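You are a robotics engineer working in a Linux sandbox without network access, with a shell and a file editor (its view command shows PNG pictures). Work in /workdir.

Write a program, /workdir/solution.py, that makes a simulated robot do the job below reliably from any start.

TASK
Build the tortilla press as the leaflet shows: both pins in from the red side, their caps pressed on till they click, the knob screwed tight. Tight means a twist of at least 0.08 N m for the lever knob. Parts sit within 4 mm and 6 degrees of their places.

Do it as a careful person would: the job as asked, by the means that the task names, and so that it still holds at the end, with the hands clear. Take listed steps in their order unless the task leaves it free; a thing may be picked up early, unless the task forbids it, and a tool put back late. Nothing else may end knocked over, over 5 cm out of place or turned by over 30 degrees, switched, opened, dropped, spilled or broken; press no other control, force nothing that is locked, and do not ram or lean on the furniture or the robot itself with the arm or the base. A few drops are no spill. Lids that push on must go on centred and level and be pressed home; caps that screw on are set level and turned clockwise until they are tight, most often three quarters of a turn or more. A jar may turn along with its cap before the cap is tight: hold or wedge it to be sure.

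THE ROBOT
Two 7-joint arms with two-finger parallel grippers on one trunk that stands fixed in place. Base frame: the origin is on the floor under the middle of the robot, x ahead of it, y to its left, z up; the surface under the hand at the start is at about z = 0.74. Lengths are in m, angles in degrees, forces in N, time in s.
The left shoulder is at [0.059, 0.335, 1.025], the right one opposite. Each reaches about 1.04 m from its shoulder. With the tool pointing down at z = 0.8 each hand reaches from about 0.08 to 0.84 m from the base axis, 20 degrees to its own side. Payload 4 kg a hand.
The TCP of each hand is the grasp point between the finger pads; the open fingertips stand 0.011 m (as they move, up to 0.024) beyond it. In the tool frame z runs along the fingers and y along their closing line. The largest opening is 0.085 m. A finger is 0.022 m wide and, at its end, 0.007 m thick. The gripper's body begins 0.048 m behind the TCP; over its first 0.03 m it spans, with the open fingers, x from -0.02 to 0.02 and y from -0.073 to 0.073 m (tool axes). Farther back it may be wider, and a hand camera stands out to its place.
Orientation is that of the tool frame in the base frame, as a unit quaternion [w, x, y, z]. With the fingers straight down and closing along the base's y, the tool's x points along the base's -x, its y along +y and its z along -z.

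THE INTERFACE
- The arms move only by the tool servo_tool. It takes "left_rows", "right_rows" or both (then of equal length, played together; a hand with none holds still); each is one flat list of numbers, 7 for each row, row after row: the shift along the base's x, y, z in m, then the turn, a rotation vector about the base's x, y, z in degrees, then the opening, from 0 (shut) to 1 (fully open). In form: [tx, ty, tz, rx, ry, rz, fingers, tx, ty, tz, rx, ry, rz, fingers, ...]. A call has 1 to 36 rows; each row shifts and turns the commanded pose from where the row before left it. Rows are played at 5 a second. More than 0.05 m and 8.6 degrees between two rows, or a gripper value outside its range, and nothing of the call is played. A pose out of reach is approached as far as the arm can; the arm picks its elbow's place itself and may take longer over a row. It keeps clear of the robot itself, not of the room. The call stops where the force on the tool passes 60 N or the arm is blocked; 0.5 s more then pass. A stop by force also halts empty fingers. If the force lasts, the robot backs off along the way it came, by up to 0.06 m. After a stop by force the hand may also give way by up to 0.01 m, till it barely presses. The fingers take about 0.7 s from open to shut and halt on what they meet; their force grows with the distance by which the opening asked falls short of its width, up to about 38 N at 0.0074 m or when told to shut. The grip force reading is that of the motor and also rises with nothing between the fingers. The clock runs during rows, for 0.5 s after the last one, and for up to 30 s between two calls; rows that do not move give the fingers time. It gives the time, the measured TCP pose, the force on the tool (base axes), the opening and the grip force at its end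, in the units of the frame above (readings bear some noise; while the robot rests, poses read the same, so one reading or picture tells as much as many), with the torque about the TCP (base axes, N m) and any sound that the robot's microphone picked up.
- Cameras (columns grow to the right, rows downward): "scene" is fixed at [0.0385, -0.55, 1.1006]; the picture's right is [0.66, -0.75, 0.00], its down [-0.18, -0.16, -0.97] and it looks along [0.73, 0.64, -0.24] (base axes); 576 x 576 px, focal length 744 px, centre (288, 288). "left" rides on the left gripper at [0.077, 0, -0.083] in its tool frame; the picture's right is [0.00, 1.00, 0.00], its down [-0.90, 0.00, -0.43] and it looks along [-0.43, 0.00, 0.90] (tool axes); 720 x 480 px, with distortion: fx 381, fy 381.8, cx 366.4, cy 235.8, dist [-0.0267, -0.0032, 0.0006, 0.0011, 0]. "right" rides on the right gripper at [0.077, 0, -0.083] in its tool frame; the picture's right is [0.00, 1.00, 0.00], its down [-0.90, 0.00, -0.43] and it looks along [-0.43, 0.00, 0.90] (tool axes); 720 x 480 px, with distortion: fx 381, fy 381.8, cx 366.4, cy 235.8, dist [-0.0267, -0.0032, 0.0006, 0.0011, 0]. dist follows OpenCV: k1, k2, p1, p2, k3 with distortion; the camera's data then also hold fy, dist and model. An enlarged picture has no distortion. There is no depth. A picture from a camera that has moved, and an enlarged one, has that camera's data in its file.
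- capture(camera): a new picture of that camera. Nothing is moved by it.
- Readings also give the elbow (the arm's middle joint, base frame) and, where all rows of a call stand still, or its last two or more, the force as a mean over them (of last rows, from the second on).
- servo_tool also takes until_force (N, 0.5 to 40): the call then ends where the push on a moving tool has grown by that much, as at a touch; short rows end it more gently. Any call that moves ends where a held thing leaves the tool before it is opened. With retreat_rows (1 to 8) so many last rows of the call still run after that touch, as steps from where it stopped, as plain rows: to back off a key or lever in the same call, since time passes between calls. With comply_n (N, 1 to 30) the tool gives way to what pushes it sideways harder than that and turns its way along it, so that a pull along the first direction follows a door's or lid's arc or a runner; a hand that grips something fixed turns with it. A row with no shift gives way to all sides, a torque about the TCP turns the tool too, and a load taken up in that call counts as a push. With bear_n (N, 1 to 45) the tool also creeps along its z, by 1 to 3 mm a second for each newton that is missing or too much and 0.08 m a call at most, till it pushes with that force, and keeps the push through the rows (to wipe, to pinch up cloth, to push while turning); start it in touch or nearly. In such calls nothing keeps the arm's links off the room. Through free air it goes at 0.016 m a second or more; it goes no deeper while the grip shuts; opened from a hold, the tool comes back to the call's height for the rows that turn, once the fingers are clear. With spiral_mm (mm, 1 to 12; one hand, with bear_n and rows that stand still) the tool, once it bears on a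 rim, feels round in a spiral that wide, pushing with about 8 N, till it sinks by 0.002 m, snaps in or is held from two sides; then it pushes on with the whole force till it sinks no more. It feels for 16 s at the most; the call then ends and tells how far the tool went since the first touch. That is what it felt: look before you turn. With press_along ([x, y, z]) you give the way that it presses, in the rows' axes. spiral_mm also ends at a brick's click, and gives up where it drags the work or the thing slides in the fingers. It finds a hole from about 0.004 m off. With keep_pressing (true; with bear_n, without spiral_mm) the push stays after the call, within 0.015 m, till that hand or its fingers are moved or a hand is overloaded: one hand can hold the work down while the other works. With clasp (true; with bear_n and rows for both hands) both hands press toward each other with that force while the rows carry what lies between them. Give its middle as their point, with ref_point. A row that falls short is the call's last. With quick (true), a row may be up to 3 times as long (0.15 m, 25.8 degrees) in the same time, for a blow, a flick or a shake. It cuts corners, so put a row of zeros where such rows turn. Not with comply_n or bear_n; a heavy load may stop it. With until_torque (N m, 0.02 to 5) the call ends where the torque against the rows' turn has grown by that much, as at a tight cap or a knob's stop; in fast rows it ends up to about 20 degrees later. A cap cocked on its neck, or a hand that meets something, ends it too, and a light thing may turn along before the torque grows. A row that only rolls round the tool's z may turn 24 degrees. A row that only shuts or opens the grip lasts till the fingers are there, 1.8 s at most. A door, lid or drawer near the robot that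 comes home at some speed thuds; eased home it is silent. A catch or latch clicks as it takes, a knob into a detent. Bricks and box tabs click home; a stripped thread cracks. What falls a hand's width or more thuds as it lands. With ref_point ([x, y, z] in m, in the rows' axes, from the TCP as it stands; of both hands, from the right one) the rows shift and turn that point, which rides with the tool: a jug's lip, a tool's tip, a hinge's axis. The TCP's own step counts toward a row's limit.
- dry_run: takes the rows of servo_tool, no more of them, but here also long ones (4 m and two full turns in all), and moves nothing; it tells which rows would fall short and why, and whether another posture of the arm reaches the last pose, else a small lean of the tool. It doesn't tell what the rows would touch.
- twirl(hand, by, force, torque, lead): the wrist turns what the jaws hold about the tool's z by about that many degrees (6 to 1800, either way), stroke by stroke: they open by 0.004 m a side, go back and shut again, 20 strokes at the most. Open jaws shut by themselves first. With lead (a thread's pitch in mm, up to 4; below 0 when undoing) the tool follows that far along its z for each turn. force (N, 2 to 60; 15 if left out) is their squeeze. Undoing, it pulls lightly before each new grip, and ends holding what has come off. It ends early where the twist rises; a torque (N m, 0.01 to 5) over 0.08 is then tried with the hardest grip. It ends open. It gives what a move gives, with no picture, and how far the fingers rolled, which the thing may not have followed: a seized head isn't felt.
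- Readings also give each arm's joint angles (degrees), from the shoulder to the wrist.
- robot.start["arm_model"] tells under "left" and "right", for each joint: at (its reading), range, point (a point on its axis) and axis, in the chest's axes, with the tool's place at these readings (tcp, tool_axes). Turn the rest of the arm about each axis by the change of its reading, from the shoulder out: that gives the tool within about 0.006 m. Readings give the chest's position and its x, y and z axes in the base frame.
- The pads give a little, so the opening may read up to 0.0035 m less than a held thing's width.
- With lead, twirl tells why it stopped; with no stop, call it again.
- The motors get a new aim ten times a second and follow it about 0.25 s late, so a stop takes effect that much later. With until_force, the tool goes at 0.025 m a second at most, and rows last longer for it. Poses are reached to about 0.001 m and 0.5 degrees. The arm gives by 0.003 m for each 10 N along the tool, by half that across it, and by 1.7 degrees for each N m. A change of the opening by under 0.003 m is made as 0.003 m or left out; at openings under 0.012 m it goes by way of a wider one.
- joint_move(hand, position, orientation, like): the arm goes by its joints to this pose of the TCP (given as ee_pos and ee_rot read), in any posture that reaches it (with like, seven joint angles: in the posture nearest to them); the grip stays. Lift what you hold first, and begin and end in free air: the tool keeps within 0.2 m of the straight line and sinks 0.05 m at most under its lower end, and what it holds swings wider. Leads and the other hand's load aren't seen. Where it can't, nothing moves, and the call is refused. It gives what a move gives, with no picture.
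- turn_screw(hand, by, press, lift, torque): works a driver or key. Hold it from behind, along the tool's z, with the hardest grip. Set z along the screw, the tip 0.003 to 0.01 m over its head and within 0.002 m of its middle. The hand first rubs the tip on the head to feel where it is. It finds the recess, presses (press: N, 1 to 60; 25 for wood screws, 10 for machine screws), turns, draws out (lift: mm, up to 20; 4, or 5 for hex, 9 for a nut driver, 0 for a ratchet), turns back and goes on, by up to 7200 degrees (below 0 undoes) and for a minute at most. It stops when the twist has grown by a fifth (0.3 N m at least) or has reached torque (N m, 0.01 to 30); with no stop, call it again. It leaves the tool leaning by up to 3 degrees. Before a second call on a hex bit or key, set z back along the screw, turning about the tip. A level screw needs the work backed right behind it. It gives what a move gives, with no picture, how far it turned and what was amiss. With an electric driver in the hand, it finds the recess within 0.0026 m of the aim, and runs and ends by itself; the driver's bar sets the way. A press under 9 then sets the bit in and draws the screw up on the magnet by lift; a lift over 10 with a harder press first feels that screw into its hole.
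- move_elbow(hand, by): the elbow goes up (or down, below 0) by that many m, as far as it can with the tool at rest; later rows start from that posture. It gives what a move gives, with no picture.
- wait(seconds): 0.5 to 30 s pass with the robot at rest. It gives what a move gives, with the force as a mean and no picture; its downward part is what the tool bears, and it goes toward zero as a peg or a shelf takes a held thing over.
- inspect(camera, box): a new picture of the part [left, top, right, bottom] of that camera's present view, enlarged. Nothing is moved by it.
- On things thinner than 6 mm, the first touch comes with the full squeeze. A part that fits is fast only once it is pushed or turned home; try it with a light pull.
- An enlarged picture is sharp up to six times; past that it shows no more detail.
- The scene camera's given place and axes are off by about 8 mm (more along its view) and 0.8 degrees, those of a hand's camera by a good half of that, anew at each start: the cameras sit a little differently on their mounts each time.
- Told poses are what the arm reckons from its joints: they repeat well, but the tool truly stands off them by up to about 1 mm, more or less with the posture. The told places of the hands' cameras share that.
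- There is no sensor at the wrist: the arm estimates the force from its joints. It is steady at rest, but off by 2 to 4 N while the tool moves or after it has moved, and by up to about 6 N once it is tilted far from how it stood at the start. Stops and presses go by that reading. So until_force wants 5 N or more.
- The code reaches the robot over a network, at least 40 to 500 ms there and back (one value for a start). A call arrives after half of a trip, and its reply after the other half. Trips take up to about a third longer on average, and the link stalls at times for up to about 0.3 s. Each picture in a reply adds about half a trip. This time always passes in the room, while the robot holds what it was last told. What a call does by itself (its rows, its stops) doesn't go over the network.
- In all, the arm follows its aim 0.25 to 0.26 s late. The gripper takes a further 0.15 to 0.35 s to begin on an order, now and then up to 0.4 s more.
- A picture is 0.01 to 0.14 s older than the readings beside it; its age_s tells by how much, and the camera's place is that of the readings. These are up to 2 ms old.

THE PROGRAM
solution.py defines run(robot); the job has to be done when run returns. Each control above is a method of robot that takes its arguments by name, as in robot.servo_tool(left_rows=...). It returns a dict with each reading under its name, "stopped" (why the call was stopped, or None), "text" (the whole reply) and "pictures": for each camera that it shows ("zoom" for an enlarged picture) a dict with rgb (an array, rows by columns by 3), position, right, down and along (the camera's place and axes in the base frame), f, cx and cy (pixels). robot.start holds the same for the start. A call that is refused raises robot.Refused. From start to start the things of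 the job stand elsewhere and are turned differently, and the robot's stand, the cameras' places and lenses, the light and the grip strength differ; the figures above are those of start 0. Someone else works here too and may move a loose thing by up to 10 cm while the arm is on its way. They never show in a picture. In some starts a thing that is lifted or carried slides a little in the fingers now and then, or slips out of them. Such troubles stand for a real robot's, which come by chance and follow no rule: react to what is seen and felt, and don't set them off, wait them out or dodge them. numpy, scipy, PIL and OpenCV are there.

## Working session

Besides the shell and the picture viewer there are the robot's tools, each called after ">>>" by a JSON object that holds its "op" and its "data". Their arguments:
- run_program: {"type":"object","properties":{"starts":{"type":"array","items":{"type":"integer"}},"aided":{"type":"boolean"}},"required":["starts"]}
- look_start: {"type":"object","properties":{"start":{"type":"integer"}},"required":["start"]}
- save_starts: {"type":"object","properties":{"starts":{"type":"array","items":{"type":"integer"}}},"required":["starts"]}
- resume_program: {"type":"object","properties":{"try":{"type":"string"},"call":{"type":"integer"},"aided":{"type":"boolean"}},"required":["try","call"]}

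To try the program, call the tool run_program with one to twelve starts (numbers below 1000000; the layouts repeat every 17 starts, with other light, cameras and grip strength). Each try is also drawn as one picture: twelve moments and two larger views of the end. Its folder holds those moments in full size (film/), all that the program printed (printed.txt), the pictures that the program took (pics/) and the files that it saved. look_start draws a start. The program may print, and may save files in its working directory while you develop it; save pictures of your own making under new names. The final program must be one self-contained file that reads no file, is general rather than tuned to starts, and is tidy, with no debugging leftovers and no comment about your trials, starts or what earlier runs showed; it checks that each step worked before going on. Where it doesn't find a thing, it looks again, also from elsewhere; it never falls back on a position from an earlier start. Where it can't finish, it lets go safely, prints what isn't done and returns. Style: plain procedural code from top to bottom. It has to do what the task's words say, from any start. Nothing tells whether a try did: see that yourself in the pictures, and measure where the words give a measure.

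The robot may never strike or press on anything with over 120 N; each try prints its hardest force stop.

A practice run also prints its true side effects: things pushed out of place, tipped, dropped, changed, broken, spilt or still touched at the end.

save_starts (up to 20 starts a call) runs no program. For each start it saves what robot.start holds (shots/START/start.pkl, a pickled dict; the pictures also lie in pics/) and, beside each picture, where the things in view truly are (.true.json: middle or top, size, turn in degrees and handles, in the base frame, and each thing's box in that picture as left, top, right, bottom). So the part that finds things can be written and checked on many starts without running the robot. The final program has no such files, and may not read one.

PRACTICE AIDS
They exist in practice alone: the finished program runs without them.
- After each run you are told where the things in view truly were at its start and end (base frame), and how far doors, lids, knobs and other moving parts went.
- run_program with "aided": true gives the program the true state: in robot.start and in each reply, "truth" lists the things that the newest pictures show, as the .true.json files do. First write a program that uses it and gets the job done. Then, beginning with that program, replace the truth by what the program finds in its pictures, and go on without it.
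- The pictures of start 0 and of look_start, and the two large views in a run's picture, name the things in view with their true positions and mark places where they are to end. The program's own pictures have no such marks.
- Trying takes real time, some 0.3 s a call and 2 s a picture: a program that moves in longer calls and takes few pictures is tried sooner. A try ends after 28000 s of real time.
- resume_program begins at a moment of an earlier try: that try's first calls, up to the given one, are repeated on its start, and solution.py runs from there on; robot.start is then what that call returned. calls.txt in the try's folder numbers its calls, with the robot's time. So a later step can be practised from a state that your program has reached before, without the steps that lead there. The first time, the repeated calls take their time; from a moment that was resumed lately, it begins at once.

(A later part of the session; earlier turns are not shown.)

```bash
cd /workdir && cat src/6_steps.py
```

```text
# ---------------------------------------------------------------- taking and putting down

def feel(robot, hand, goal, limit=7):
    """Go gently to a pose until something is in the way; how far it still is."""
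    left = norm(difference(tool(hand), goal)[:3])
    for _ in range(4):
        before, stopped = left, go(robot, hand, goal, stride=5, until_force=limit)['stopped']
        left = norm(difference(tool(hand), goal)[:3])
        if not stopped or before - left < 1.5:
            break
    return left


def take(robot, name, move):
    """Grip a part, looking at it on the way down and again before the fingers close."""
    hand, size = move['hand'], move['size']
    widest = size + (0.35 if (kind(name), size) == ('cap', 20) else 1.4)    # a cradle is hardly wider than its cap
    for shy in (0, 1.5):
        grip = move['start'] @ shift(z=-shy)
        openings[hand] = size + move['slack']
        arrive(robot, hand, drawn_back(where(name) @ grip, corners_of(name), 50), unwind=not shy)
        if not still_there([look(robot, hand, corners_of(name, margin=25))], name):
            raise Moved(f'the {name} is not where it was')
        go(robot, hand, drawn_back(where(name) @ grip, corners_of(name), 38))
        blocked = feel(robot, hand, where(name) @ grip) > 3
        if not still_there([look(robot, hand)], name) or blocked or miss(hand, where(name) @ grip) > 5:
            continue
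        if miss(hand, where(name) @ grip) > 1:
            go(robot, hand, where(name) @ grip)
        open_to(robot, hand, 0)
        if size - move['give'] < width(hand) < widest:
            put(name, tool(hand) @ shift(z=shy) @ inv(move['end']), hand)
            return
        open_to(robot, hand, size + move['slack'])
    barred.append((hand, where(name) @ grip))
    raise Trouble(f'the {name} cannot be gripped that way')


def drag(robot, name):
    """Draw a part that no grip reaches out of its corner, with shut fingers pressed on its top."""
    hand, pose, slide = way_to_drag(name)
    barred.clear()
    openings[hand] = 0
    arrive(robot, hand, raised(pose, 30), unwind=True)
    feel(robot, hand, raised(pose, -5))
    pressed = raised(tool(hand), -2.5)
    route = [pressed, slide @ pressed, raised(slide @ pressed, 10)]
    check(play(robot, {hand: steps_along(hand, route, stride=2.5)}))


def let_go(robot, name, parent):
    hand = parts[name][0]
    put(name, where(name), parent)
    roomy = gap(hand_bodies(hand, tool(hand), width(hand) + SLACK), standing(but={name: None})) > 0
    open_to(robot, hand, width(hand) + (SLACK if roomy else TIGHT + 1))
    go(robot, hand, drawn_back(tool(hand), corners_of(name), 45), stride=15)


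def set_aside(robot, name, pose):
    """Set a held part down on a flat top, in this pose."""
    hand = parts[name][0]
    arrive(robot, hand, raised(pose @ inv(parts[name][1]), 30))
    measure_held([look(robot, hand)], name)
    goals = np.array([pose @ spin @ inv(parts[name][1]) for spin in spins(name)])
    goal = goals[angle_between(goals, tool(hand)).argmin()]
    go(robot, hand, raised(goal, 16), stride=10)
    feel(robot, hand, raised(goal, -1), limit=6)
    # The loosened fingers hem a round part in until it has stopped rolling.
    open_to(robot, hand, width(hand) + 4)
    play(robot, {hand: []}, rest=8)
    let_go(robot, name, None)


def free_hands(robot):
    """Put down what is held, in the press or on a flat top, and lift both hands clear."""
    for hand in HANDS:
        name = load(hand)
        if not name:
            go(robot, hand, raised(tool(hand), 30), stride=15)
        elif engaged(name):
            let_go(robot, name, carrier_of(name))
        else:
            grip = [{'hand': hand, 'size': round(width(hand)), 'pose': inv(parts[name][1])}]
            options = [(cost + hold[0] + angle_between(hold[2], tool(hand)) / 30, hold[2] @ parts[name][1])
                       for cost, pose in stopovers(name) for hold in holds(name, pose, grip).values()]
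            if options:
                set_aside(robot, name, min(options, key=lambda option: option[0])[1])
            else:
                feel(robot, hand, raised(tool(hand), BOARD - 8 - corners_of(name)[:, 2].min()), limit=6)
                let_go(robot, name, None)


# ---------------------------------------------------------------- lining a part up with the press

# From which sides the other hand watches, the best first.
WATCH = {'short post': (60, 40, 80), 'tall post': (60, 40, 80), 'plate': (55, 35, 75), 'lever': (45, 25, 65),
         'pin': (60, 75, 45), 'cap': (80, 70, 90), 'knob': (50, 30, 70)}


def goal_for(name, out=0.0):
    """The tool pose that has a held part this far out of its place; the plate keeps off the short posts."""
    aside = shift(*where('base')[:3, 1] * (-5 if name == 'plate' and out > 5 else 0))
    return aside @ way_out(name, out) @ place_of(name) @ inv(parts[name][1])


def how_far_out(name):
    return where('base')[:3, :3] @ WAYS[kind(name)][0] @ (where(name) - place_of(name))[:3, 3]


def engaged(name):
    """Whether a part is already in the press, in line with its place."""
    out, place = how_far_out(name), place_of(name)
    aside = norm((way_out(name, -out) @ where(name) - place)[:3, 3])
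    if name in ('plate', 'lever'):
        return -3 < out < WAYS[name][1] - 4 and aside < 15 and angle_between(where(name), place) < 5
    return -4 < out < WAYS[kind(name)][1] - 3 and aside < 5 and where(name)[:3, 2] @ place[:3, 2] > 0.98


def region(name):
    """The stretch of the press where a part goes in."""
    return np.vstack([corners_of(name, place_of(name), 22), corners_of(name, margin=8)])


def watch(robot, name, observer, skip=0):
    """Send the free hand to where it sees a part go in."""
    keep_clear = [goal_for(name, out) for out in (WAYS[kind(name)][2], 0)] if parts[name][0] in HANDS else []
    poses = list(viewpoints(observer, region(name).mean(axis=0), WATCH[kind(name)], keep_clear))
    if not poses:
        raise Trouble(f'there is no place from which to watch the {name}')
    openings[observer] = 85
    if miss(observer, poses[skip % len(poses)]) > 12:
        travel(robot, observer, poses[skip % len(poses)])


def measure(robot, name, whole=False):
    """Measure a held part against the press, with both cameras and from another side if need be."""
    hand = parts[name][0]
    observer = other_hand(hand)
    for attempt in range(4):
        if attempt:
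            watch(robot, name, observer, attempt)
        if (whole or attempt) and not track([look(robot, observer)], 'base', far=attempt > 0):
            continue
        shots = [look(robot, eye, region(name)) for eye in (hand, observer)]
        if track(shots[1:], 'base') and measure_held(shots, name):
            fit(shots, {**with_riders('base', [3, 3, 1.2, 0.15, 0.15, 1]), name: held_leeway(name)})
            return
    raise Trouble(f'the {name} is not seen against the press')


def carry_inwards(robot, hand):
    """Take a cap from the holder's rim low over its flat stand first, away from the table's edges."""
    over = placed(tool(hand), apply(where('holder'), (100, 10, tool(hand)[2, 3] - BOARD)))
    if miss(hand, over) < 230 and stretch(hand, over) < 715 and gap(hand_bodies(hand, over), standing()) > 10:
        travel(robot, hand, over)


def line_up(robot, name, attempt):
    """Bring a held part just before its place, measuring it at two halts on the way."""
    hand, (_, mouth, halt) = parts[name][0], WAYS[kind(name)]
    if miss(hand, goal_for(name, halt)) > 4:
        arrive(robot, hand, goal_for(name, halt))
    watch(robot, name, other_hand(hand), attempt // 2)
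    measure(robot, name, whole=True)
    for _ in range(3):
        if gap(bodies([(goal_for(name), hand_shape(round(width(hand))))]), standing(but=as_drawn())) < -4:
            raise Trouble(f'the {name} has slid too far in the fingers')
        route = [goal_for(name, out) for out in (halt - 4, mouth + 10)]
        check(play(robot, {hand: steps_along(hand, route, stride=10)}, rest=1))
        measure(robot, name)
        if miss(hand, goal_for(name, mouth + 10)) < 3:
            break
    # After a miss the aim is shifted a little, to one side and then to the other.
    aside = where('base')[:3, :3] @ np.cross(WAYS[kind(name)][0], (0, 1, 0)) * (0, 0, 0.8, -0.8, 1.5, -1.5)[attempt]
    put(name, shift(*aside) @ where(name), hand)
    go(robot, hand, goal_for(name, mouth + 3.5))


# ---------------------------------------------------------------- putting a part in

def set_down(robot, name):
    """Lower a post, the plate or the lever into its place; whether it went in."""
    hand = parts[name][0]
    stages = {'plate': (8, 4, 1, -1), 'lever': (1, -1)}.get(name, (-1,))
    if all(feel(robot, hand, goal_for(name, out)) < 3 for out in stages if out < how_far_out(name) + 2):
        return True
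    measure(robot, name)
    return engaged(name)


def push_pin(robot, name):
    """Push a pin through in stages, watching that it gains on the press; whether it got there."""
    hand = parts[name][0]
    for out in (62, 47, 23, 1):
        for _ in range(2):
            if how_far_out(name) > out + 2.5:
                feel(robot, hand, goal_for(name, out), limit=9)
                track([look(robot, other_hand(hand), region(name))], 'base')
        if how_far_out(name) > out + 2.5:
            return False
    return True


def snapped(reply):
    return 'snap' in reply['text'] or 'click' in reply['text']


def press_cap(robot, name):
    """Back the pin's head with the other hand's fingertips and press the cap on; whether it clicked."""
    hand = parts[name][0]
    backer, axis = other_hand(hand), where('base')[:3, 0]
    backing = place_of(name.replace('cap', 'pin')) @ inv(ALONG_X) @ shift(-14) @ aim(68) @ shift(-9, 0, -24)
    openings[backer] = 0
    arrive(robot, backer, shift(*-14 * axis) @ backing)
    feel(robot, backer, shift(*-axis) @ backing)
    lines, unloaded = {side: tool(side) for side in HANDS}, force(hand)
    ordered, most = {side: np.zeros(6) for side in HANDS}, 0.9 * readings[hand + '_grip_force']
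    for _ in range(45):
        # The arms give under the load, so each step also leads both hands back to their lines.
        steps = {side: difference(tool(side), lines[side]) for side in HANDS}
        steps[hand][:3] -= axis * (axis @ steps[hand][:3] + 2)
        reply = play(robot, {side: [steps[side]] for side in HANDS})
        ordered = {side: ordered[side] + steps[side] for side in HANDS}
        clicked = snapped(reply)
        if clicked or reply['stopped'] or axis @ (force(hand) - unloaded) > most or how_far_out(name) < -8:
            break
    if not reply['stopped']:
        strain = {side: ordered[side] - difference(lines[side], tool(side)) for side in HANDS}
        clicked |= snapped(play(robot, {side: [-strain[side] / 6] * 6 for side in HANDS}))
    go(robot, backer, shift(*-25 * axis) @ tool(backer))
    return clicked


def screw_knob(robot, name):
    """Set the knob on the stud and turn it until the twist rises twice running; whether it stands on the stud."""
    hand = parts[name][0]
    if feel(robot, hand, goal_for(name), limit=6) > 9.5:
        return False
    over = raised(place_of(name), 3) @ grips(name)[0]['pose']
    over = turned(over, [heading(tool(hand)) - heading(over)])[0]
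    opening, rises = width(hand) + SLACK, 0
    put(name, where(name), 'lever')
    open_to(robot, hand, opening)
    go(robot, hand, over)
    for _ in range(12):
        reply = heed(robot.twirl(hand=hand, by=360, force=20, torque=0.15, lead=1))
        rises = rises + 1 if 'twist' in (reply['stopped'] or '') else 0
        openings[hand] = opening
        go(robot, hand, over)
        if rises > 1 and reply['fingers rolled'] < 60:
            move_to(name, place_of(name))
            return True
        if reply['stopped'] and not rises:
            break
    raise Trouble('the knob does not get tight')


def put_in(robot, name):
    """Put a held part into its place, let it go and measure how it sits."""
    hand = parts[name][0]
    insert = {'pin': push_pin, 'cap': press_cap, 'knob': screw_knob}.get(kind(name), set_down)
    for attempt in range(6):
        if attempt or not engaged(name):
            line_up(robot, name, attempt)
        else:
            watch(robot, name, other_hand(hand))
        if insert(robot, name):
            break
        check(go(robot, hand, goal_for(name, WAYS[kind(name)][2]), stride=8))
    else:
        raise Trouble(f'the {name} does not go in')
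    fastened.append(name)
    if load(hand):
        let_go(robot, name, carrier_of(name))
    else:
        go(robot, hand, raised(tool(hand), 45), stride=15)
    for attempt in range(3):
        if attempt or kind(name) == 'cap':
            watch(robot, name, other_hand(hand), attempt)
        shots = [look(robot, eye, region(name)) for eye in (hand, other_hand(hand))]
        if track(shots, 'base') and still_there(shots, name, place_of(name)):
            return
    raise Moved(f'the {name} is not seen on the press')


def is_done(name, tolerance):
    """Whether a part is in its place: a cap or the knob made fast, a hole in line with those of the posts."""
    distance = apart(name, where(name), place_of(name))
    if kind(name) in ('cap', 'knob'):
        return name in fastened and distance < 9
    if name in ('plate', 'lever'):
        hole = apply(inv(PLACES[name]) @ PLACES['pin 1' if name == 'plate' else 'pin 2'], (0, 0, 30))
        if abs(where('base')[:3, 1] @ (apply(where(name), hole) - apply(place_of(name), hole))) > tolerance:
            return False
    return distance < 2.5 + tolerance


# ---------------------------------------------------------------- the job

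ORDER = ('short post 1', 'short post 2', 'tall post 1', 'tall post 2', 'plate', 'pin 1', 'cap 1',
         'lever', 'pin 2', 'cap 2', 'knob')
HINGED = {'cap 1': 'plate', 'knob': 'lever'}    # after which step a hinged part is straightened


def persist(step, *arguments, times=2):
    """Take a step, and take it afresh after trouble."""
    for _ in range(times - 1):
        try:
            return step(*arguments)
        except Trouble as trouble:
            print(f'Trying again, as {trouble}.')
    return step(*arguments)


def advance(robot, name):
    """Take a part and put it into its place, or down where it can be taken in a better way."""
    move = plan(name)
    if not move:
        drag(robot, name)
        raise Moved(f'the {name} had to be drawn out of a corner')
    take(robot, name, move)
    if move['stopover'] is not None or not engaged(name):
        check(go(robot, move['hand'], raised(tool(move['hand']), 24), stride=8))
    if move['stopover'] is None:
        if kind(name) == 'cap' and not engaged(name):
            carry_inwards(robot, move['hand'])
        put_in(robot, name)
    else:
        set_aside(robot, name, move['stopover'])
        if not still_there([look(robot, move['hand'])], name):
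            raise Moved(f'the {name} does not rest as it was put down')
        park(robot, move['hand'])


def recover(robot, name):
    persist(free_hands, robot, times=3)
    find_again(robot, name)


def mount(robot, name):
    """Bring a part into its place and see that it sits there, starting afresh after any trouble."""
    barred.clear()
    for attempt in range(12):
        move_to(name, squared(name, where(name)))
        try:
            advance(robot, name)
        except Trouble as trouble:
            print(f'Starting afresh, as {trouble}.')
            persist(recover, robot, name)
        if is_done(name, 1 + 0.1 * attempt):
            put(name, where(name), carrier_of(name))
            mounted.append(name)
            return
    raise Trouble(f'the {name} could not be mounted')


def askew(robot, name):
    """Look at the whole press; the level move that would bring a part to its place, and how far its ends would go."""
    shots = look_round(robot, apply(where('base'), (0, 0, 30)), corners_of('base', margin=30))
    if not (track(shots, 'base', far=True) and still_there(shots, name, place_of(name))):
        raise Trouble(f'the {name} is not seen on the press')
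    level = shift(*where(name)[:2, 3], place_of(name)[2, 3]) @ turn(z=heading(where(name)))
    return place_of(name) @ inv(level), apart(name, level, place_of(name))


def straighten(robot, name):
    """A hinged part has play on its pin: while it lies askew, take hold of it and lead it to its place."""
    if any(load(hand) for hand in HANDS):
        free_hands(robot)
    for allowed in (2, 2.3, 2.6, 3):
        correction, distance = askew(robot, name)
        if distance < allowed:
            return
        move = plan(name)
        if not move or move['stopover'] is not None:
            break
        take(robot, name, move)
        feel(robot, move['hand'], correction @ tool(move['hand']))
        let_go(robot, name, 'base')
    if askew(robot, name)[1] > 4:
        print(f'The {name} stays askew.')


def withdraw(robot):
    free_hands(robot)
    for hand in HANDS:
        park(robot, hand)


def run(robot):
    try:
        wake(robot)
        persist(survey, robot, times=3)
        for name in ORDER:
            mount(robot, name)
            if name in HINGED:
                persist(straighten, robot, HINGED[name], times=3)
    except (Trouble, robot.Refused) as trouble:
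        undone = ', '.join(ORDER[len(mounted):]) or 'setting the lever straight'
        print(f'Giving up, as {trouble}. Not done: {undone}.')
    try:
        persist(withdraw, robot, times=3)
    except (Trouble, robot.Refused) as trouble:
        print(f'The hands are not clear, as {trouble}.')
```

```bash
cd /workdir && cat src/2_vision.py
```

```text
# ---------------------------------------------------------------- seeing

def prepare(picture, hand):
    """A picture made ready for matching: undistorted, as gradients and paint, with its camera."""
    rgb = np.asarray(picture['rgb'])
    lens = np.array([[picture['f'], 0, picture['cx'] - 0.5],
                     [0, picture.get('fy', picture['f']), picture['cy'] - 0.5], [0, 0, 1]])
    enlarged = picture.get('dist') is None
    if not enlarged:
        maps = cv2.initUndistortRectifyMap(lens, np.array(picture['dist'], float), None, lens,
                                           rgb.shape[1::-1], cv2.CV_32FC1)
        rgb = cv2.remap(rgb, *maps, cv2.INTER_CUBIC, borderMode=cv2.BORDER_REPLICATE)
    smooth = cv2.GaussianBlur(rgb.astype(np.float32), (0, 0), 1.2 if enlarged else 0.8)
    red, green, blue = cv2.split(np.log(smooth + 0.15 * np.median(smooth) + 3))
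    light, warmth, yellowness = (red + green + blue) / 3, red - green, green - blue
    channels = cv2.merge([light, 1.5 * warmth, 0.8 * yellowness])
    surround = cv2.morphologyEx(light, cv2.MORPH_CLOSE, np.ones((61, 61) if enlarged else (35, 35), np.uint8))
    paint = np.dstack([(warmth - 0.5 * yellowness - 0.35) / 0.2, (-0.05 - warmth) / 0.2,
                       (yellowness - abs(warmth) - 0.33) / 0.2, (surround - light - 0.2) / 0.25])
    place = shift(*np.array(picture['position']) * 1000)
    place[:3, :3] = Rotation.from_matrix(np.array([picture[k] for k in ('right', 'down', 'along')]).T).as_matrix()
    dx, dy = (cv2.Sobel(channels, cv2.CV_32F, i, 1 - i, scale=1 / 8) for i in (1, 0))
    return {'hand': hand, 'posture': posture(hand), 'place': bend(posture(hand), zeros[hand]) @ place,
            'lens': lens, 'slopes': (dx, dy), 'paint': np.clip(paint, 0, 1),
            'size': rgb.shape[1::-1], 'grain': 0.008 + 1.2 * float(np.median(norm(dx[::4, ::4], axis=2))),
            'hands': {h: (tool(h), hand_shape(round(width(h)))) for h in HANDS}, 'jitter': np.eye(4), 'maps': {}}


def camera(shot):
    return shot['place'] @ mounts[shot['hand']] @ shot['jitter']


def project(shot, points):
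    """Pixels and depths of points."""
    local = apply(inv(camera(shot)), points)
    depth = np.maximum(local[..., 2], 1e-3)
    return local[..., :2] / depth[..., None] * shot['lens'].diagonal()[:2] + shot['lens'][:2, 2], depth


def inside(shot, pixels, margin=4):
    return np.all((pixels > margin) & (pixels < np.array(shot['size']) - 1 - margin), axis=-1)


def solids_of(pose, form, grow):
    """The planes of a shape's solids in the room, pushed outwards by grow."""
    back = inv(pose)
    return [planes @ back - (0, 0, 0, grow) for planes in form['planes']]


def screens(shot, poses):
    """All that may hide something in this picture: these parts and both hands."""
    solids = [solid for name, pose in poses.items() for solid in solids_of(pose, SHAPES[kind(name)], -0.35)]
    for hand, (pose, form) in shot['hands'].items():
        own = solids_of(pose, form, 0.8)
        solids += own[:-1] if hand == shot['hand'] else own
    return solids


def hidden(points, eye, solids):
    planes = np.vstack(solids)
    starts = np.cumsum([0] + [len(solid) for solid in solids[:-1]])
    at_point = points @ planes[:, :3].T + planes[:, 3]
    change = planes[:, :3] @ eye + planes[:, 3] - at_point
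    crossing = -at_point / np.where(change == 0, 1e-9, change)
    enter = np.maximum.reduceat(np.where(change < 0, crossing, 0), starts, axis=1)
    leave = np.minimum.reduceat(np.where(change >= 0, crossing, 1), starts, axis=1)
    return (np.minimum(leave, 1) > np.maximum(enter, 0)).any(axis=1)


def outline(profile, eye):
    """The outline of a turned piece, seen from a point of its own frame."""
    rows, fronts = [], []
    around = ring((0, 0, 0), 1, count=28)
    distance, bearing = np.hypot(eye[0], eye[1]), np.arctan2(eye[1], eye[0])
    for (z0, r0), (z1, r1) in zip(profile, profile[1:]):
        level = r0 + (r1 - r0) / (z1 - z0) * (eye[2] - z0)
        fronts.append(around[:, :2] @ eye[:2] > level)
        if abs(level) < distance and z1 - z0 > 4:
            for angle in bearing + np.arccos(level / distance) * np.array([-1, 1]):
                c, s = np.cos(angle), np.sin(angle)
                rows.append(line((r0 * c, r0 * s, z0), (r1 * c, r1 * s, z1)))
    for (z, radius), below, above in zip(profile[1:], fronts, fronts[1:]):
        rows.append(ring((0, 0, z), radius, count=28)[below != above])
    return np.vstack(rows + [np.zeros((0, 6))])


def samples(shot, name, pose, solids):
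    """What shows of a part: edge points, their directions, spots of paint and their colours."""
    form, eye = SHAPES[kind(name)], camera(shot)[:3, 3]
    edges = np.vstack([form['edges']] + [outline(profile, apply(inv(pose), eye)) for profile in form['profiles']])
    points, spots = apply(pose, edges[:, :3]), apply(pose, form['spots'])
    shows = ~hidden(np.vstack([points, spots]), eye, solids)
    on_edge, on_spot = shows[:len(points)], shows[len(points):]
    return points[on_edge], edges[on_edge, 3:] @ pose[:3, :3].T, spots[on_spot], form['colours'][on_spot]


def normals(shot, points, directions):
    along = project(shot, points + 0.1 * directions)[0] - project(shot, points)[0]
    along /= norm(along, axis=1, keepdims=True) + 1e-12
    return np.c_[-along[:, 1], along[:, 0]]


def edges_near(shot, pixels, across, reach):
    """The three strongest edges within reach of each pixel, across its line: offsets and strengths."""
    steps = np.linspace(-1, 1, 41) * reach[:, None]
    along = np.c_[across[:, 1], -across[:, 0]]
    slope = 0
    for aside in (-2, -1, 0, 1, 2):
        at = (pixels[:, None] + steps[..., None] * across[:, None] + aside * along[:, None]).astype(np.float32)
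        for i in (0, 1):
            slope = slope + cv2.remap(shot['slopes'][i], at, None, cv2.INTER_LINEAR) * across[:, i, None, None] / 5
    strength = norm(slope, axis=2) / shot['grain']
    before, middle, after = strength[:, :-2], strength[:, 1:-1], strength[:, 2:]
    peaks = np.where((middle > before) & (middle >= after) & (middle > 1), middle, 0)
    peaks[peaks < 0.3 * peaks.max(axis=1, keepdims=True)] = 0
    offsets = steps[:, 1:-1] + (after - before) / (2 * (2 * middle - before - after) + 1e-9) * reach[:, None] / 20
    best = np.argsort(-peaks, axis=1)[:, :3]
    return np.take_along_axis(offsets, best, 1), np.take_along_axis(peaks, best, 1)


def agreement(shots, names):
    """The share of these parts' edges that the pictures bear out.

    It counts for less where the first part's paint is missing, or the few edges that fix the place along a long part.
    """
    edge_hits, crosswise, paint_hits = [np.zeros(0)], [np.zeros(0)], [np.zeros(0)]
    for shot in shots:
        solids = screens(shot, {name: where(name) for name in parts})
        for name in names:
            points, directions, spots, colours = samples(shot, name, where(name), solids)
            pixels, depth = project(shot, points)
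            seen = inside(shot, pixels)
            if seen.any():
                near, across = 0.7 + 0.45 * shot['lens'][0, 0] / depth[seen], normals(shot, points, directions)[seen]
                offsets, strengths = edges_near(shot, pixels[seen], across, near + 1.5)
                edge_hits.append(((abs(offsets) < near[:, None]) & (strengths > 0)).any(axis=1))
                crosswise.append((across @ np.linalg.eigh(across.T @ across)[1][:, 0]) ** 2)
            pixels = project(shot, spots)[0]
            seen = inside(shot, pixels) & (colours != DARK) & (name == names[0])
            column, row = pixels[seen].round().astype(int).T
            paint_hits.append(shot['paint'][row, column, colours[seen]])
    edge_hits, crosswise, paint_hits = map(np.concatenate, (edge_hits, crosswise, paint_hits))
    if len(edge_hits) < 12:
        return 0.0
    share = (edge_hits.sum() + 4) / (len(edge_hits) + 8)
    ends = (edge_hits @ crosswise + 1) / (crosswise.sum() + 1)
    paint = (paint_hits.sum() + 1) / (len(paint_hits) + 1)
    return float(share * min(1, 0.4 + 1.3 * ends) * min(1, 3 * paint))


def effect(frame, points, pull):
    """How a small shift and turn of a frame moves riding points along pull."""
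    force = pull @ frame[:3, :3]
    return np.c_[force, np.radians(np.cross(apply(inv(frame), points), force))]


def twist(values):
    return shift(*values[:3]) @ turn(*values[3:])


def fit(shots, free, reaches=(2.5, 1.5, 1.0, 0.7), calibrate=False):
    """Move the free parts until their edges lie on those in the pictures.

    free maps a part to how far it may be off: three shifts and three turns in its own axes.  The
    first picture's camera stands where it is told; the others may be off by the arms' error.
    """
    spreads = {('part', name): spread for name, spread in free.items()}
    for i, shot in enumerate(shots):
        if calibrate:
            spreads['mount', shot['hand']] = [5, 5, 5, 0.6, 0.6, 0.6]
            spreads['zeros', shot['hand']] = [0.12] * 6
        if calibrate or i > 0:
            spreads['shot', i] = np.array([1.2, 1.2, 1.2, 0.2, 0.2, 0.2]) / (3 if calibrate else 1)
    keys = list(spreads)
    stiffness = 1 / np.concatenate([spreads[key] for key in keys]).astype(float) ** 2
    moved = np.concatenate([difference(np.eye(4), shots[which]['jitter']) if what == 'shot' else np.zeros(6)
                            for what, which in keys])
    names = sorted({member for name in free for member in family(name)})
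    for reach in reaches:
        rows, offsets, strengths, scales = [], [], [], []
        for i, shot in enumerate(shots):
            solids, eye = screens(shot, {name: where(name) for name in parts}), camera(shot)
            for name in names:
                points, directions = samples(shot, name, where(name), solids)[:2]
                seen = inside(shot, project(shot, points)[0])
                if not seen.any():
                    continue
                points, across = points[seen], normals(shot, points[seen], directions[seen])
                pixels, depth = project(shot, points)
                per_mm = shot['lens'][0, 0] / depth
                offset, strength = edges_near(shot, pixels, across, reach * per_mm + 1.5)
                slant = -(across * (pixels - shot['lens'][:2, 2])).sum(axis=1) / shot['lens'][0, 0]
                pull = np.c_[across, slant] @ eye[:3, :3].T
                row = np.zeros((len(points), len(moved)))
                for k, (what, which) in enumerate(keys):
                    if what == 'part' and name in family(which):
                        row[:, 6 * k:6 * k + 6] = effect(where(which), points, pull)
                    elif (what, which) in (('shot', i), ('mount', shot['hand'])):
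                        row[:, 6 * k:6 * k + 6] = -effect(eye, points, pull)
                    elif (what, which) == ('zeros', shot['hand']):
                        pivots, axes = shot['posture']
                        row[:, 6 * k:6 * k + 6] = -np.radians(np.cross(points, pull) @ axes.T
                                                              + pull @ np.cross(pivots, axes).T)
                rows.append(row)
                offsets.append(offset / per_mm[:, None])
                strengths.append(strength)
                scales.append(0.15 + 0.4 / per_mm)
        if not rows:
            return
        rows, offsets, strengths, scales = map(np.concatenate, (rows, offsets, strengths, scales))
        step = np.zeros(len(moved))
        for softness in np.linspace(0.7, 0.2, 8) * reach:
            miss = (offsets - (rows @ step)[:, None]) / np.maximum(softness, scales)[:, None]
            weights = np.minimum(strengths / 3, 1) / (1 + miss ** 2) ** 2
            choice = weights.argmax(axis=1)[:, None]
            weight = np.take_along_axis(weights, choice, 1)[:, 0] / (2 * scales) ** 2
            wanted = np.take_along_axis(offsets, choice, 1)[:, 0]
            step = np.linalg.solve(rows.T @ (rows * weight[:, None]) + np.diag(stiffness),
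                                   rows.T @ (weight * wanted) - stiffness * moved)
        moved += step
        for (what, which), values in zip(keys, step.reshape(-1, 6)):
            if what == 'part':
                move_to(which, where(which) @ twist(values))
            elif what == 'shot':
                shots[which]['jitter'] = shots[which]['jitter'] @ twist(values)
            elif what == 'mount':
                mounts[which] = mounts[which] @ twist(values)
            else:
                zeros[which] = zeros[which] + values
                for shot in shots:
                    shot['place'] = bend(shot['posture'], values * (shot['hand'] == which)) @ shot['place']


def edge_maps(shot, blur):
    """For eight directions, how strong an edge lies within blur pixels, against the clutter round it."""
    if blur not in shot['maps']:
        dx, dy = shot['slopes']
        whole = np.sqrt((dx ** 2 + dy ** 2).sum(axis=2))
        maps = []
        for angle in np.arange(8) * np.pi / 8:
            c, s = np.float32([np.cos(angle), np.sin(angle)])
            slope = norm(dx * c + dy * s, axis=2)
            beside = np.maximum(*(np.roll(slope, (round(k * s), round(k * c)), (0, 1)) for k in (-2, 2)))
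            edge = np.clip(slope / shot['grain'] - 0.8, 0, 1.5) / 1.5 * (slope > 0.92 * whole) * (slope > 1.1 * beside)
            edge = cv2.GaussianBlur(cv2.dilate(edge, np.ones((blur, blur), np.uint8)), (0, 0), blur / 3)
            maps.append(edge - 0.5 * cv2.blur(edge, (25, 25)))
        shot['maps'][blur] = np.dstack(maps)
    return shot['maps'][blur]


def open_view(shot):
    """Which pixels the hands leave free."""
    mask = np.zeros(shot['size'][::-1], np.uint8)
    mask[3:-3, 3:-3] = 1
    for pose, form in shot['hands'].values():
        for corners in form['corners']:
            pixels, depth = project(shot, apply(pose, corners))
            if depth.min() > 10:
                cv2.fillConvexPoly(mask, cv2.convexHull(pixels.astype(np.int32)), 0)
    return mask


def sweep(shot, table, mask, points, layers, slides):
    """For each slide of the points, the sum of a table's values under them and how many of them show."""
    matrix = shot['lens'] @ inv(camera(shot))[:3]
    at, by = np.float32(points @ matrix[:, :3].T + matrix[:, 3]), np.float32(slides @ matrix[:, :3].T)
    depth = np.maximum(by[:, 2:] + at[:, 2], 1)
    column, row = (np.clip((by[:, i, None] + at[:, i]) / depth + 0.5, 0, shot['size'][i] - 1).astype(np.int32)
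                   for i in (0, 1))
    seen = mask[row, column]
    return (table[row, column, layers] * seen).sum(axis=1), seen.sum(axis=1)


def relief(without):
    """The height of all that stands on the table, in cells of 2 mm with every rim drawn in a little."""
    heights = np.zeros((700, 700), np.float32)
    for name in parts:
        if name != without and parts[name][0] not in HANDS:
            for corners in SHAPES[kind(name)]['corners']:
                points = apply(where(name), corners)
                cells = cv2.convexHull(((points[:, :2] + (0, 700)) / 2).astype(np.int32))
                heights = np.maximum(heights, cv2.fillConvexPoly(np.zeros_like(heights), cells, points[:, 2].max()))
    return cv2.erode(np.maximum(heights, BOARD - 8), np.ones((5, 5), np.uint8))


def landed(name, pose, slides, heights):
    """The slides of a part, each raised or lowered until the part touches the relief."""
    hull = hull_of(name)
    points = apply(pose, np.vstack([hull, SHAPES[kind(name)]['edges'][::4, :3]]))
    column, row = np.clip((points[:, None, :2] + slides[:, :2] + (0, 700)) / 2, 0, 699).astype(int).T
    return np.c_[slides[:, :2], (heights[row, column] - points[:, 2]).max(axis=1)]


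def search(shots, name, poses, reach, step, axes=((1, 0, 0), (0, 1, 0)), keep=6, heights=None):
    """Slide a part from each of these poses along the axes or over a relief; the poses that match best."""
    ticks = np.arange(-np.ceil(reach / step), np.ceil(reach / step) + 1) * step
    slides = np.stack(np.meshgrid(*[ticks] * len(axes)), -1).reshape(-1, len(axes)) @ np.array(axes, float)
    relative = {member: inv(where(name)) @ where(member) for member in family(name)}
    near = reach < 20
    others = {other: where(other) for other in parts if other not in relative and near}
    masks = [open_view({**shot, 'hands': {}} if near else shot) for shot in shots]
    covers = [screens(shot if near else {**shot, 'hands': {}}, others) for shot in shots]
    found = []
    for pose in poses:
        if heights is not None:
            slides = landed(name, pose, slides, heights)
        members = {member: pose @ offset for member, offset in relative.items()}
        sums, counts = np.zeros((2, len(slides))), np.zeros((2, len(slides)))
        for shot, mask, cover in zip(shots, masks, covers):
            solids = cover + screens({**shot, 'hands': {}}, members)
            pieces = [samples(shot, member, members[member], solids) for member in members]
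            points, directions, spots, colours = (np.concatenate(piece) for piece in zip(*pieces))
            across = normals(shot, points, directions)
            bins = np.round(np.arctan2(across[:, 1], across[:, 0]) / np.pi * 8).astype(int) % 8
            blur = int(np.clip(step * shot['lens'][0, 0] / project(shot, pose[:3, 3])[1] / 2, 1, 5)) * 2 + 1
            clues = (edge_maps(shot, blur), points, bins), (shot['paint'], spots, colours)
            for k, (table, at, layers) in enumerate(clues):
                total, seen = sweep(shot, table, mask, at, layers, slides)
                sums[k] += total
                counts[k] += seen + 0.3 * (len(at) - seen)
        scores = sums[0] / (counts[0] + 10) + 0.5 * sums[1] / (counts[1] + 10)
        found += [(scores[i], shift(*slides[i]) @ pose) for i in np.argsort(-scores)[:12]]
    best = []
    for _, pose in sorted(found, key=lambda entry: -entry[0]):
        if len(best) == keep:
            break
        if all(apart(name, pose, other) > 2.5 * step for other in best):
            best.append(pose)
    return best


def tiled(poses, reach_x, reach_y):
    """Copies of the poses, 120 apart, that a search with a reach of 60 joins up."""
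    xs, ys = (np.arange(-round(reach / 120), round(reach / 120) + 1) * 120 for reach in (reach_x, reach_y))
    return [shift(x, y) @ pose for pose in poses for x in xs for y in ys]


def apart(name, pose, other):
    """How far a part's ends lie apart between two poses, leaving out turns that do not show."""
    corners = hull_of(name)
    if SHAPES[kind(name)]['profiles']:
        corners, turns = np.array([(0, 0, corners[:, 2].min()), (0, 0, corners[:, 2].max())]), [turn()]
    else:
        turns = spins(name)
    return min(norm(apply(pose @ spin, corners) - apply(other, corners), axis=1).max() for spin in turns)


def with_riders(name, spread):
    """A part's leeway together with the play of all that rides on it."""
    return {name: spread, **{rider: PLAY[kind(rider)] for rider in family(name)[1:]}}


def settle(shots, name, poses, spread, favour=0.03):
    """Fit a part from each of these poses and leave it at the best, favouring the first; its agreement."""
    before, results = dict(parts), []
    for pose in poses:
        parts.update(before)
        move_to(name, pose)
        for shot in shots:
            shot['jitter'] = np.eye(4)
        fit(shots, with_riders(name, spread))
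        results.append((agreement(shots, family(name)), dict(parts), [shot['jitter'] for shot in shots]))
    score, best, jitters = max(results, key=lambda result: result[0] + favour * (result is results[0]))
    parts.update(best)
    for shot, jitter in zip(shots, jitters):
        shot['jitter'] = jitter
    return score
```

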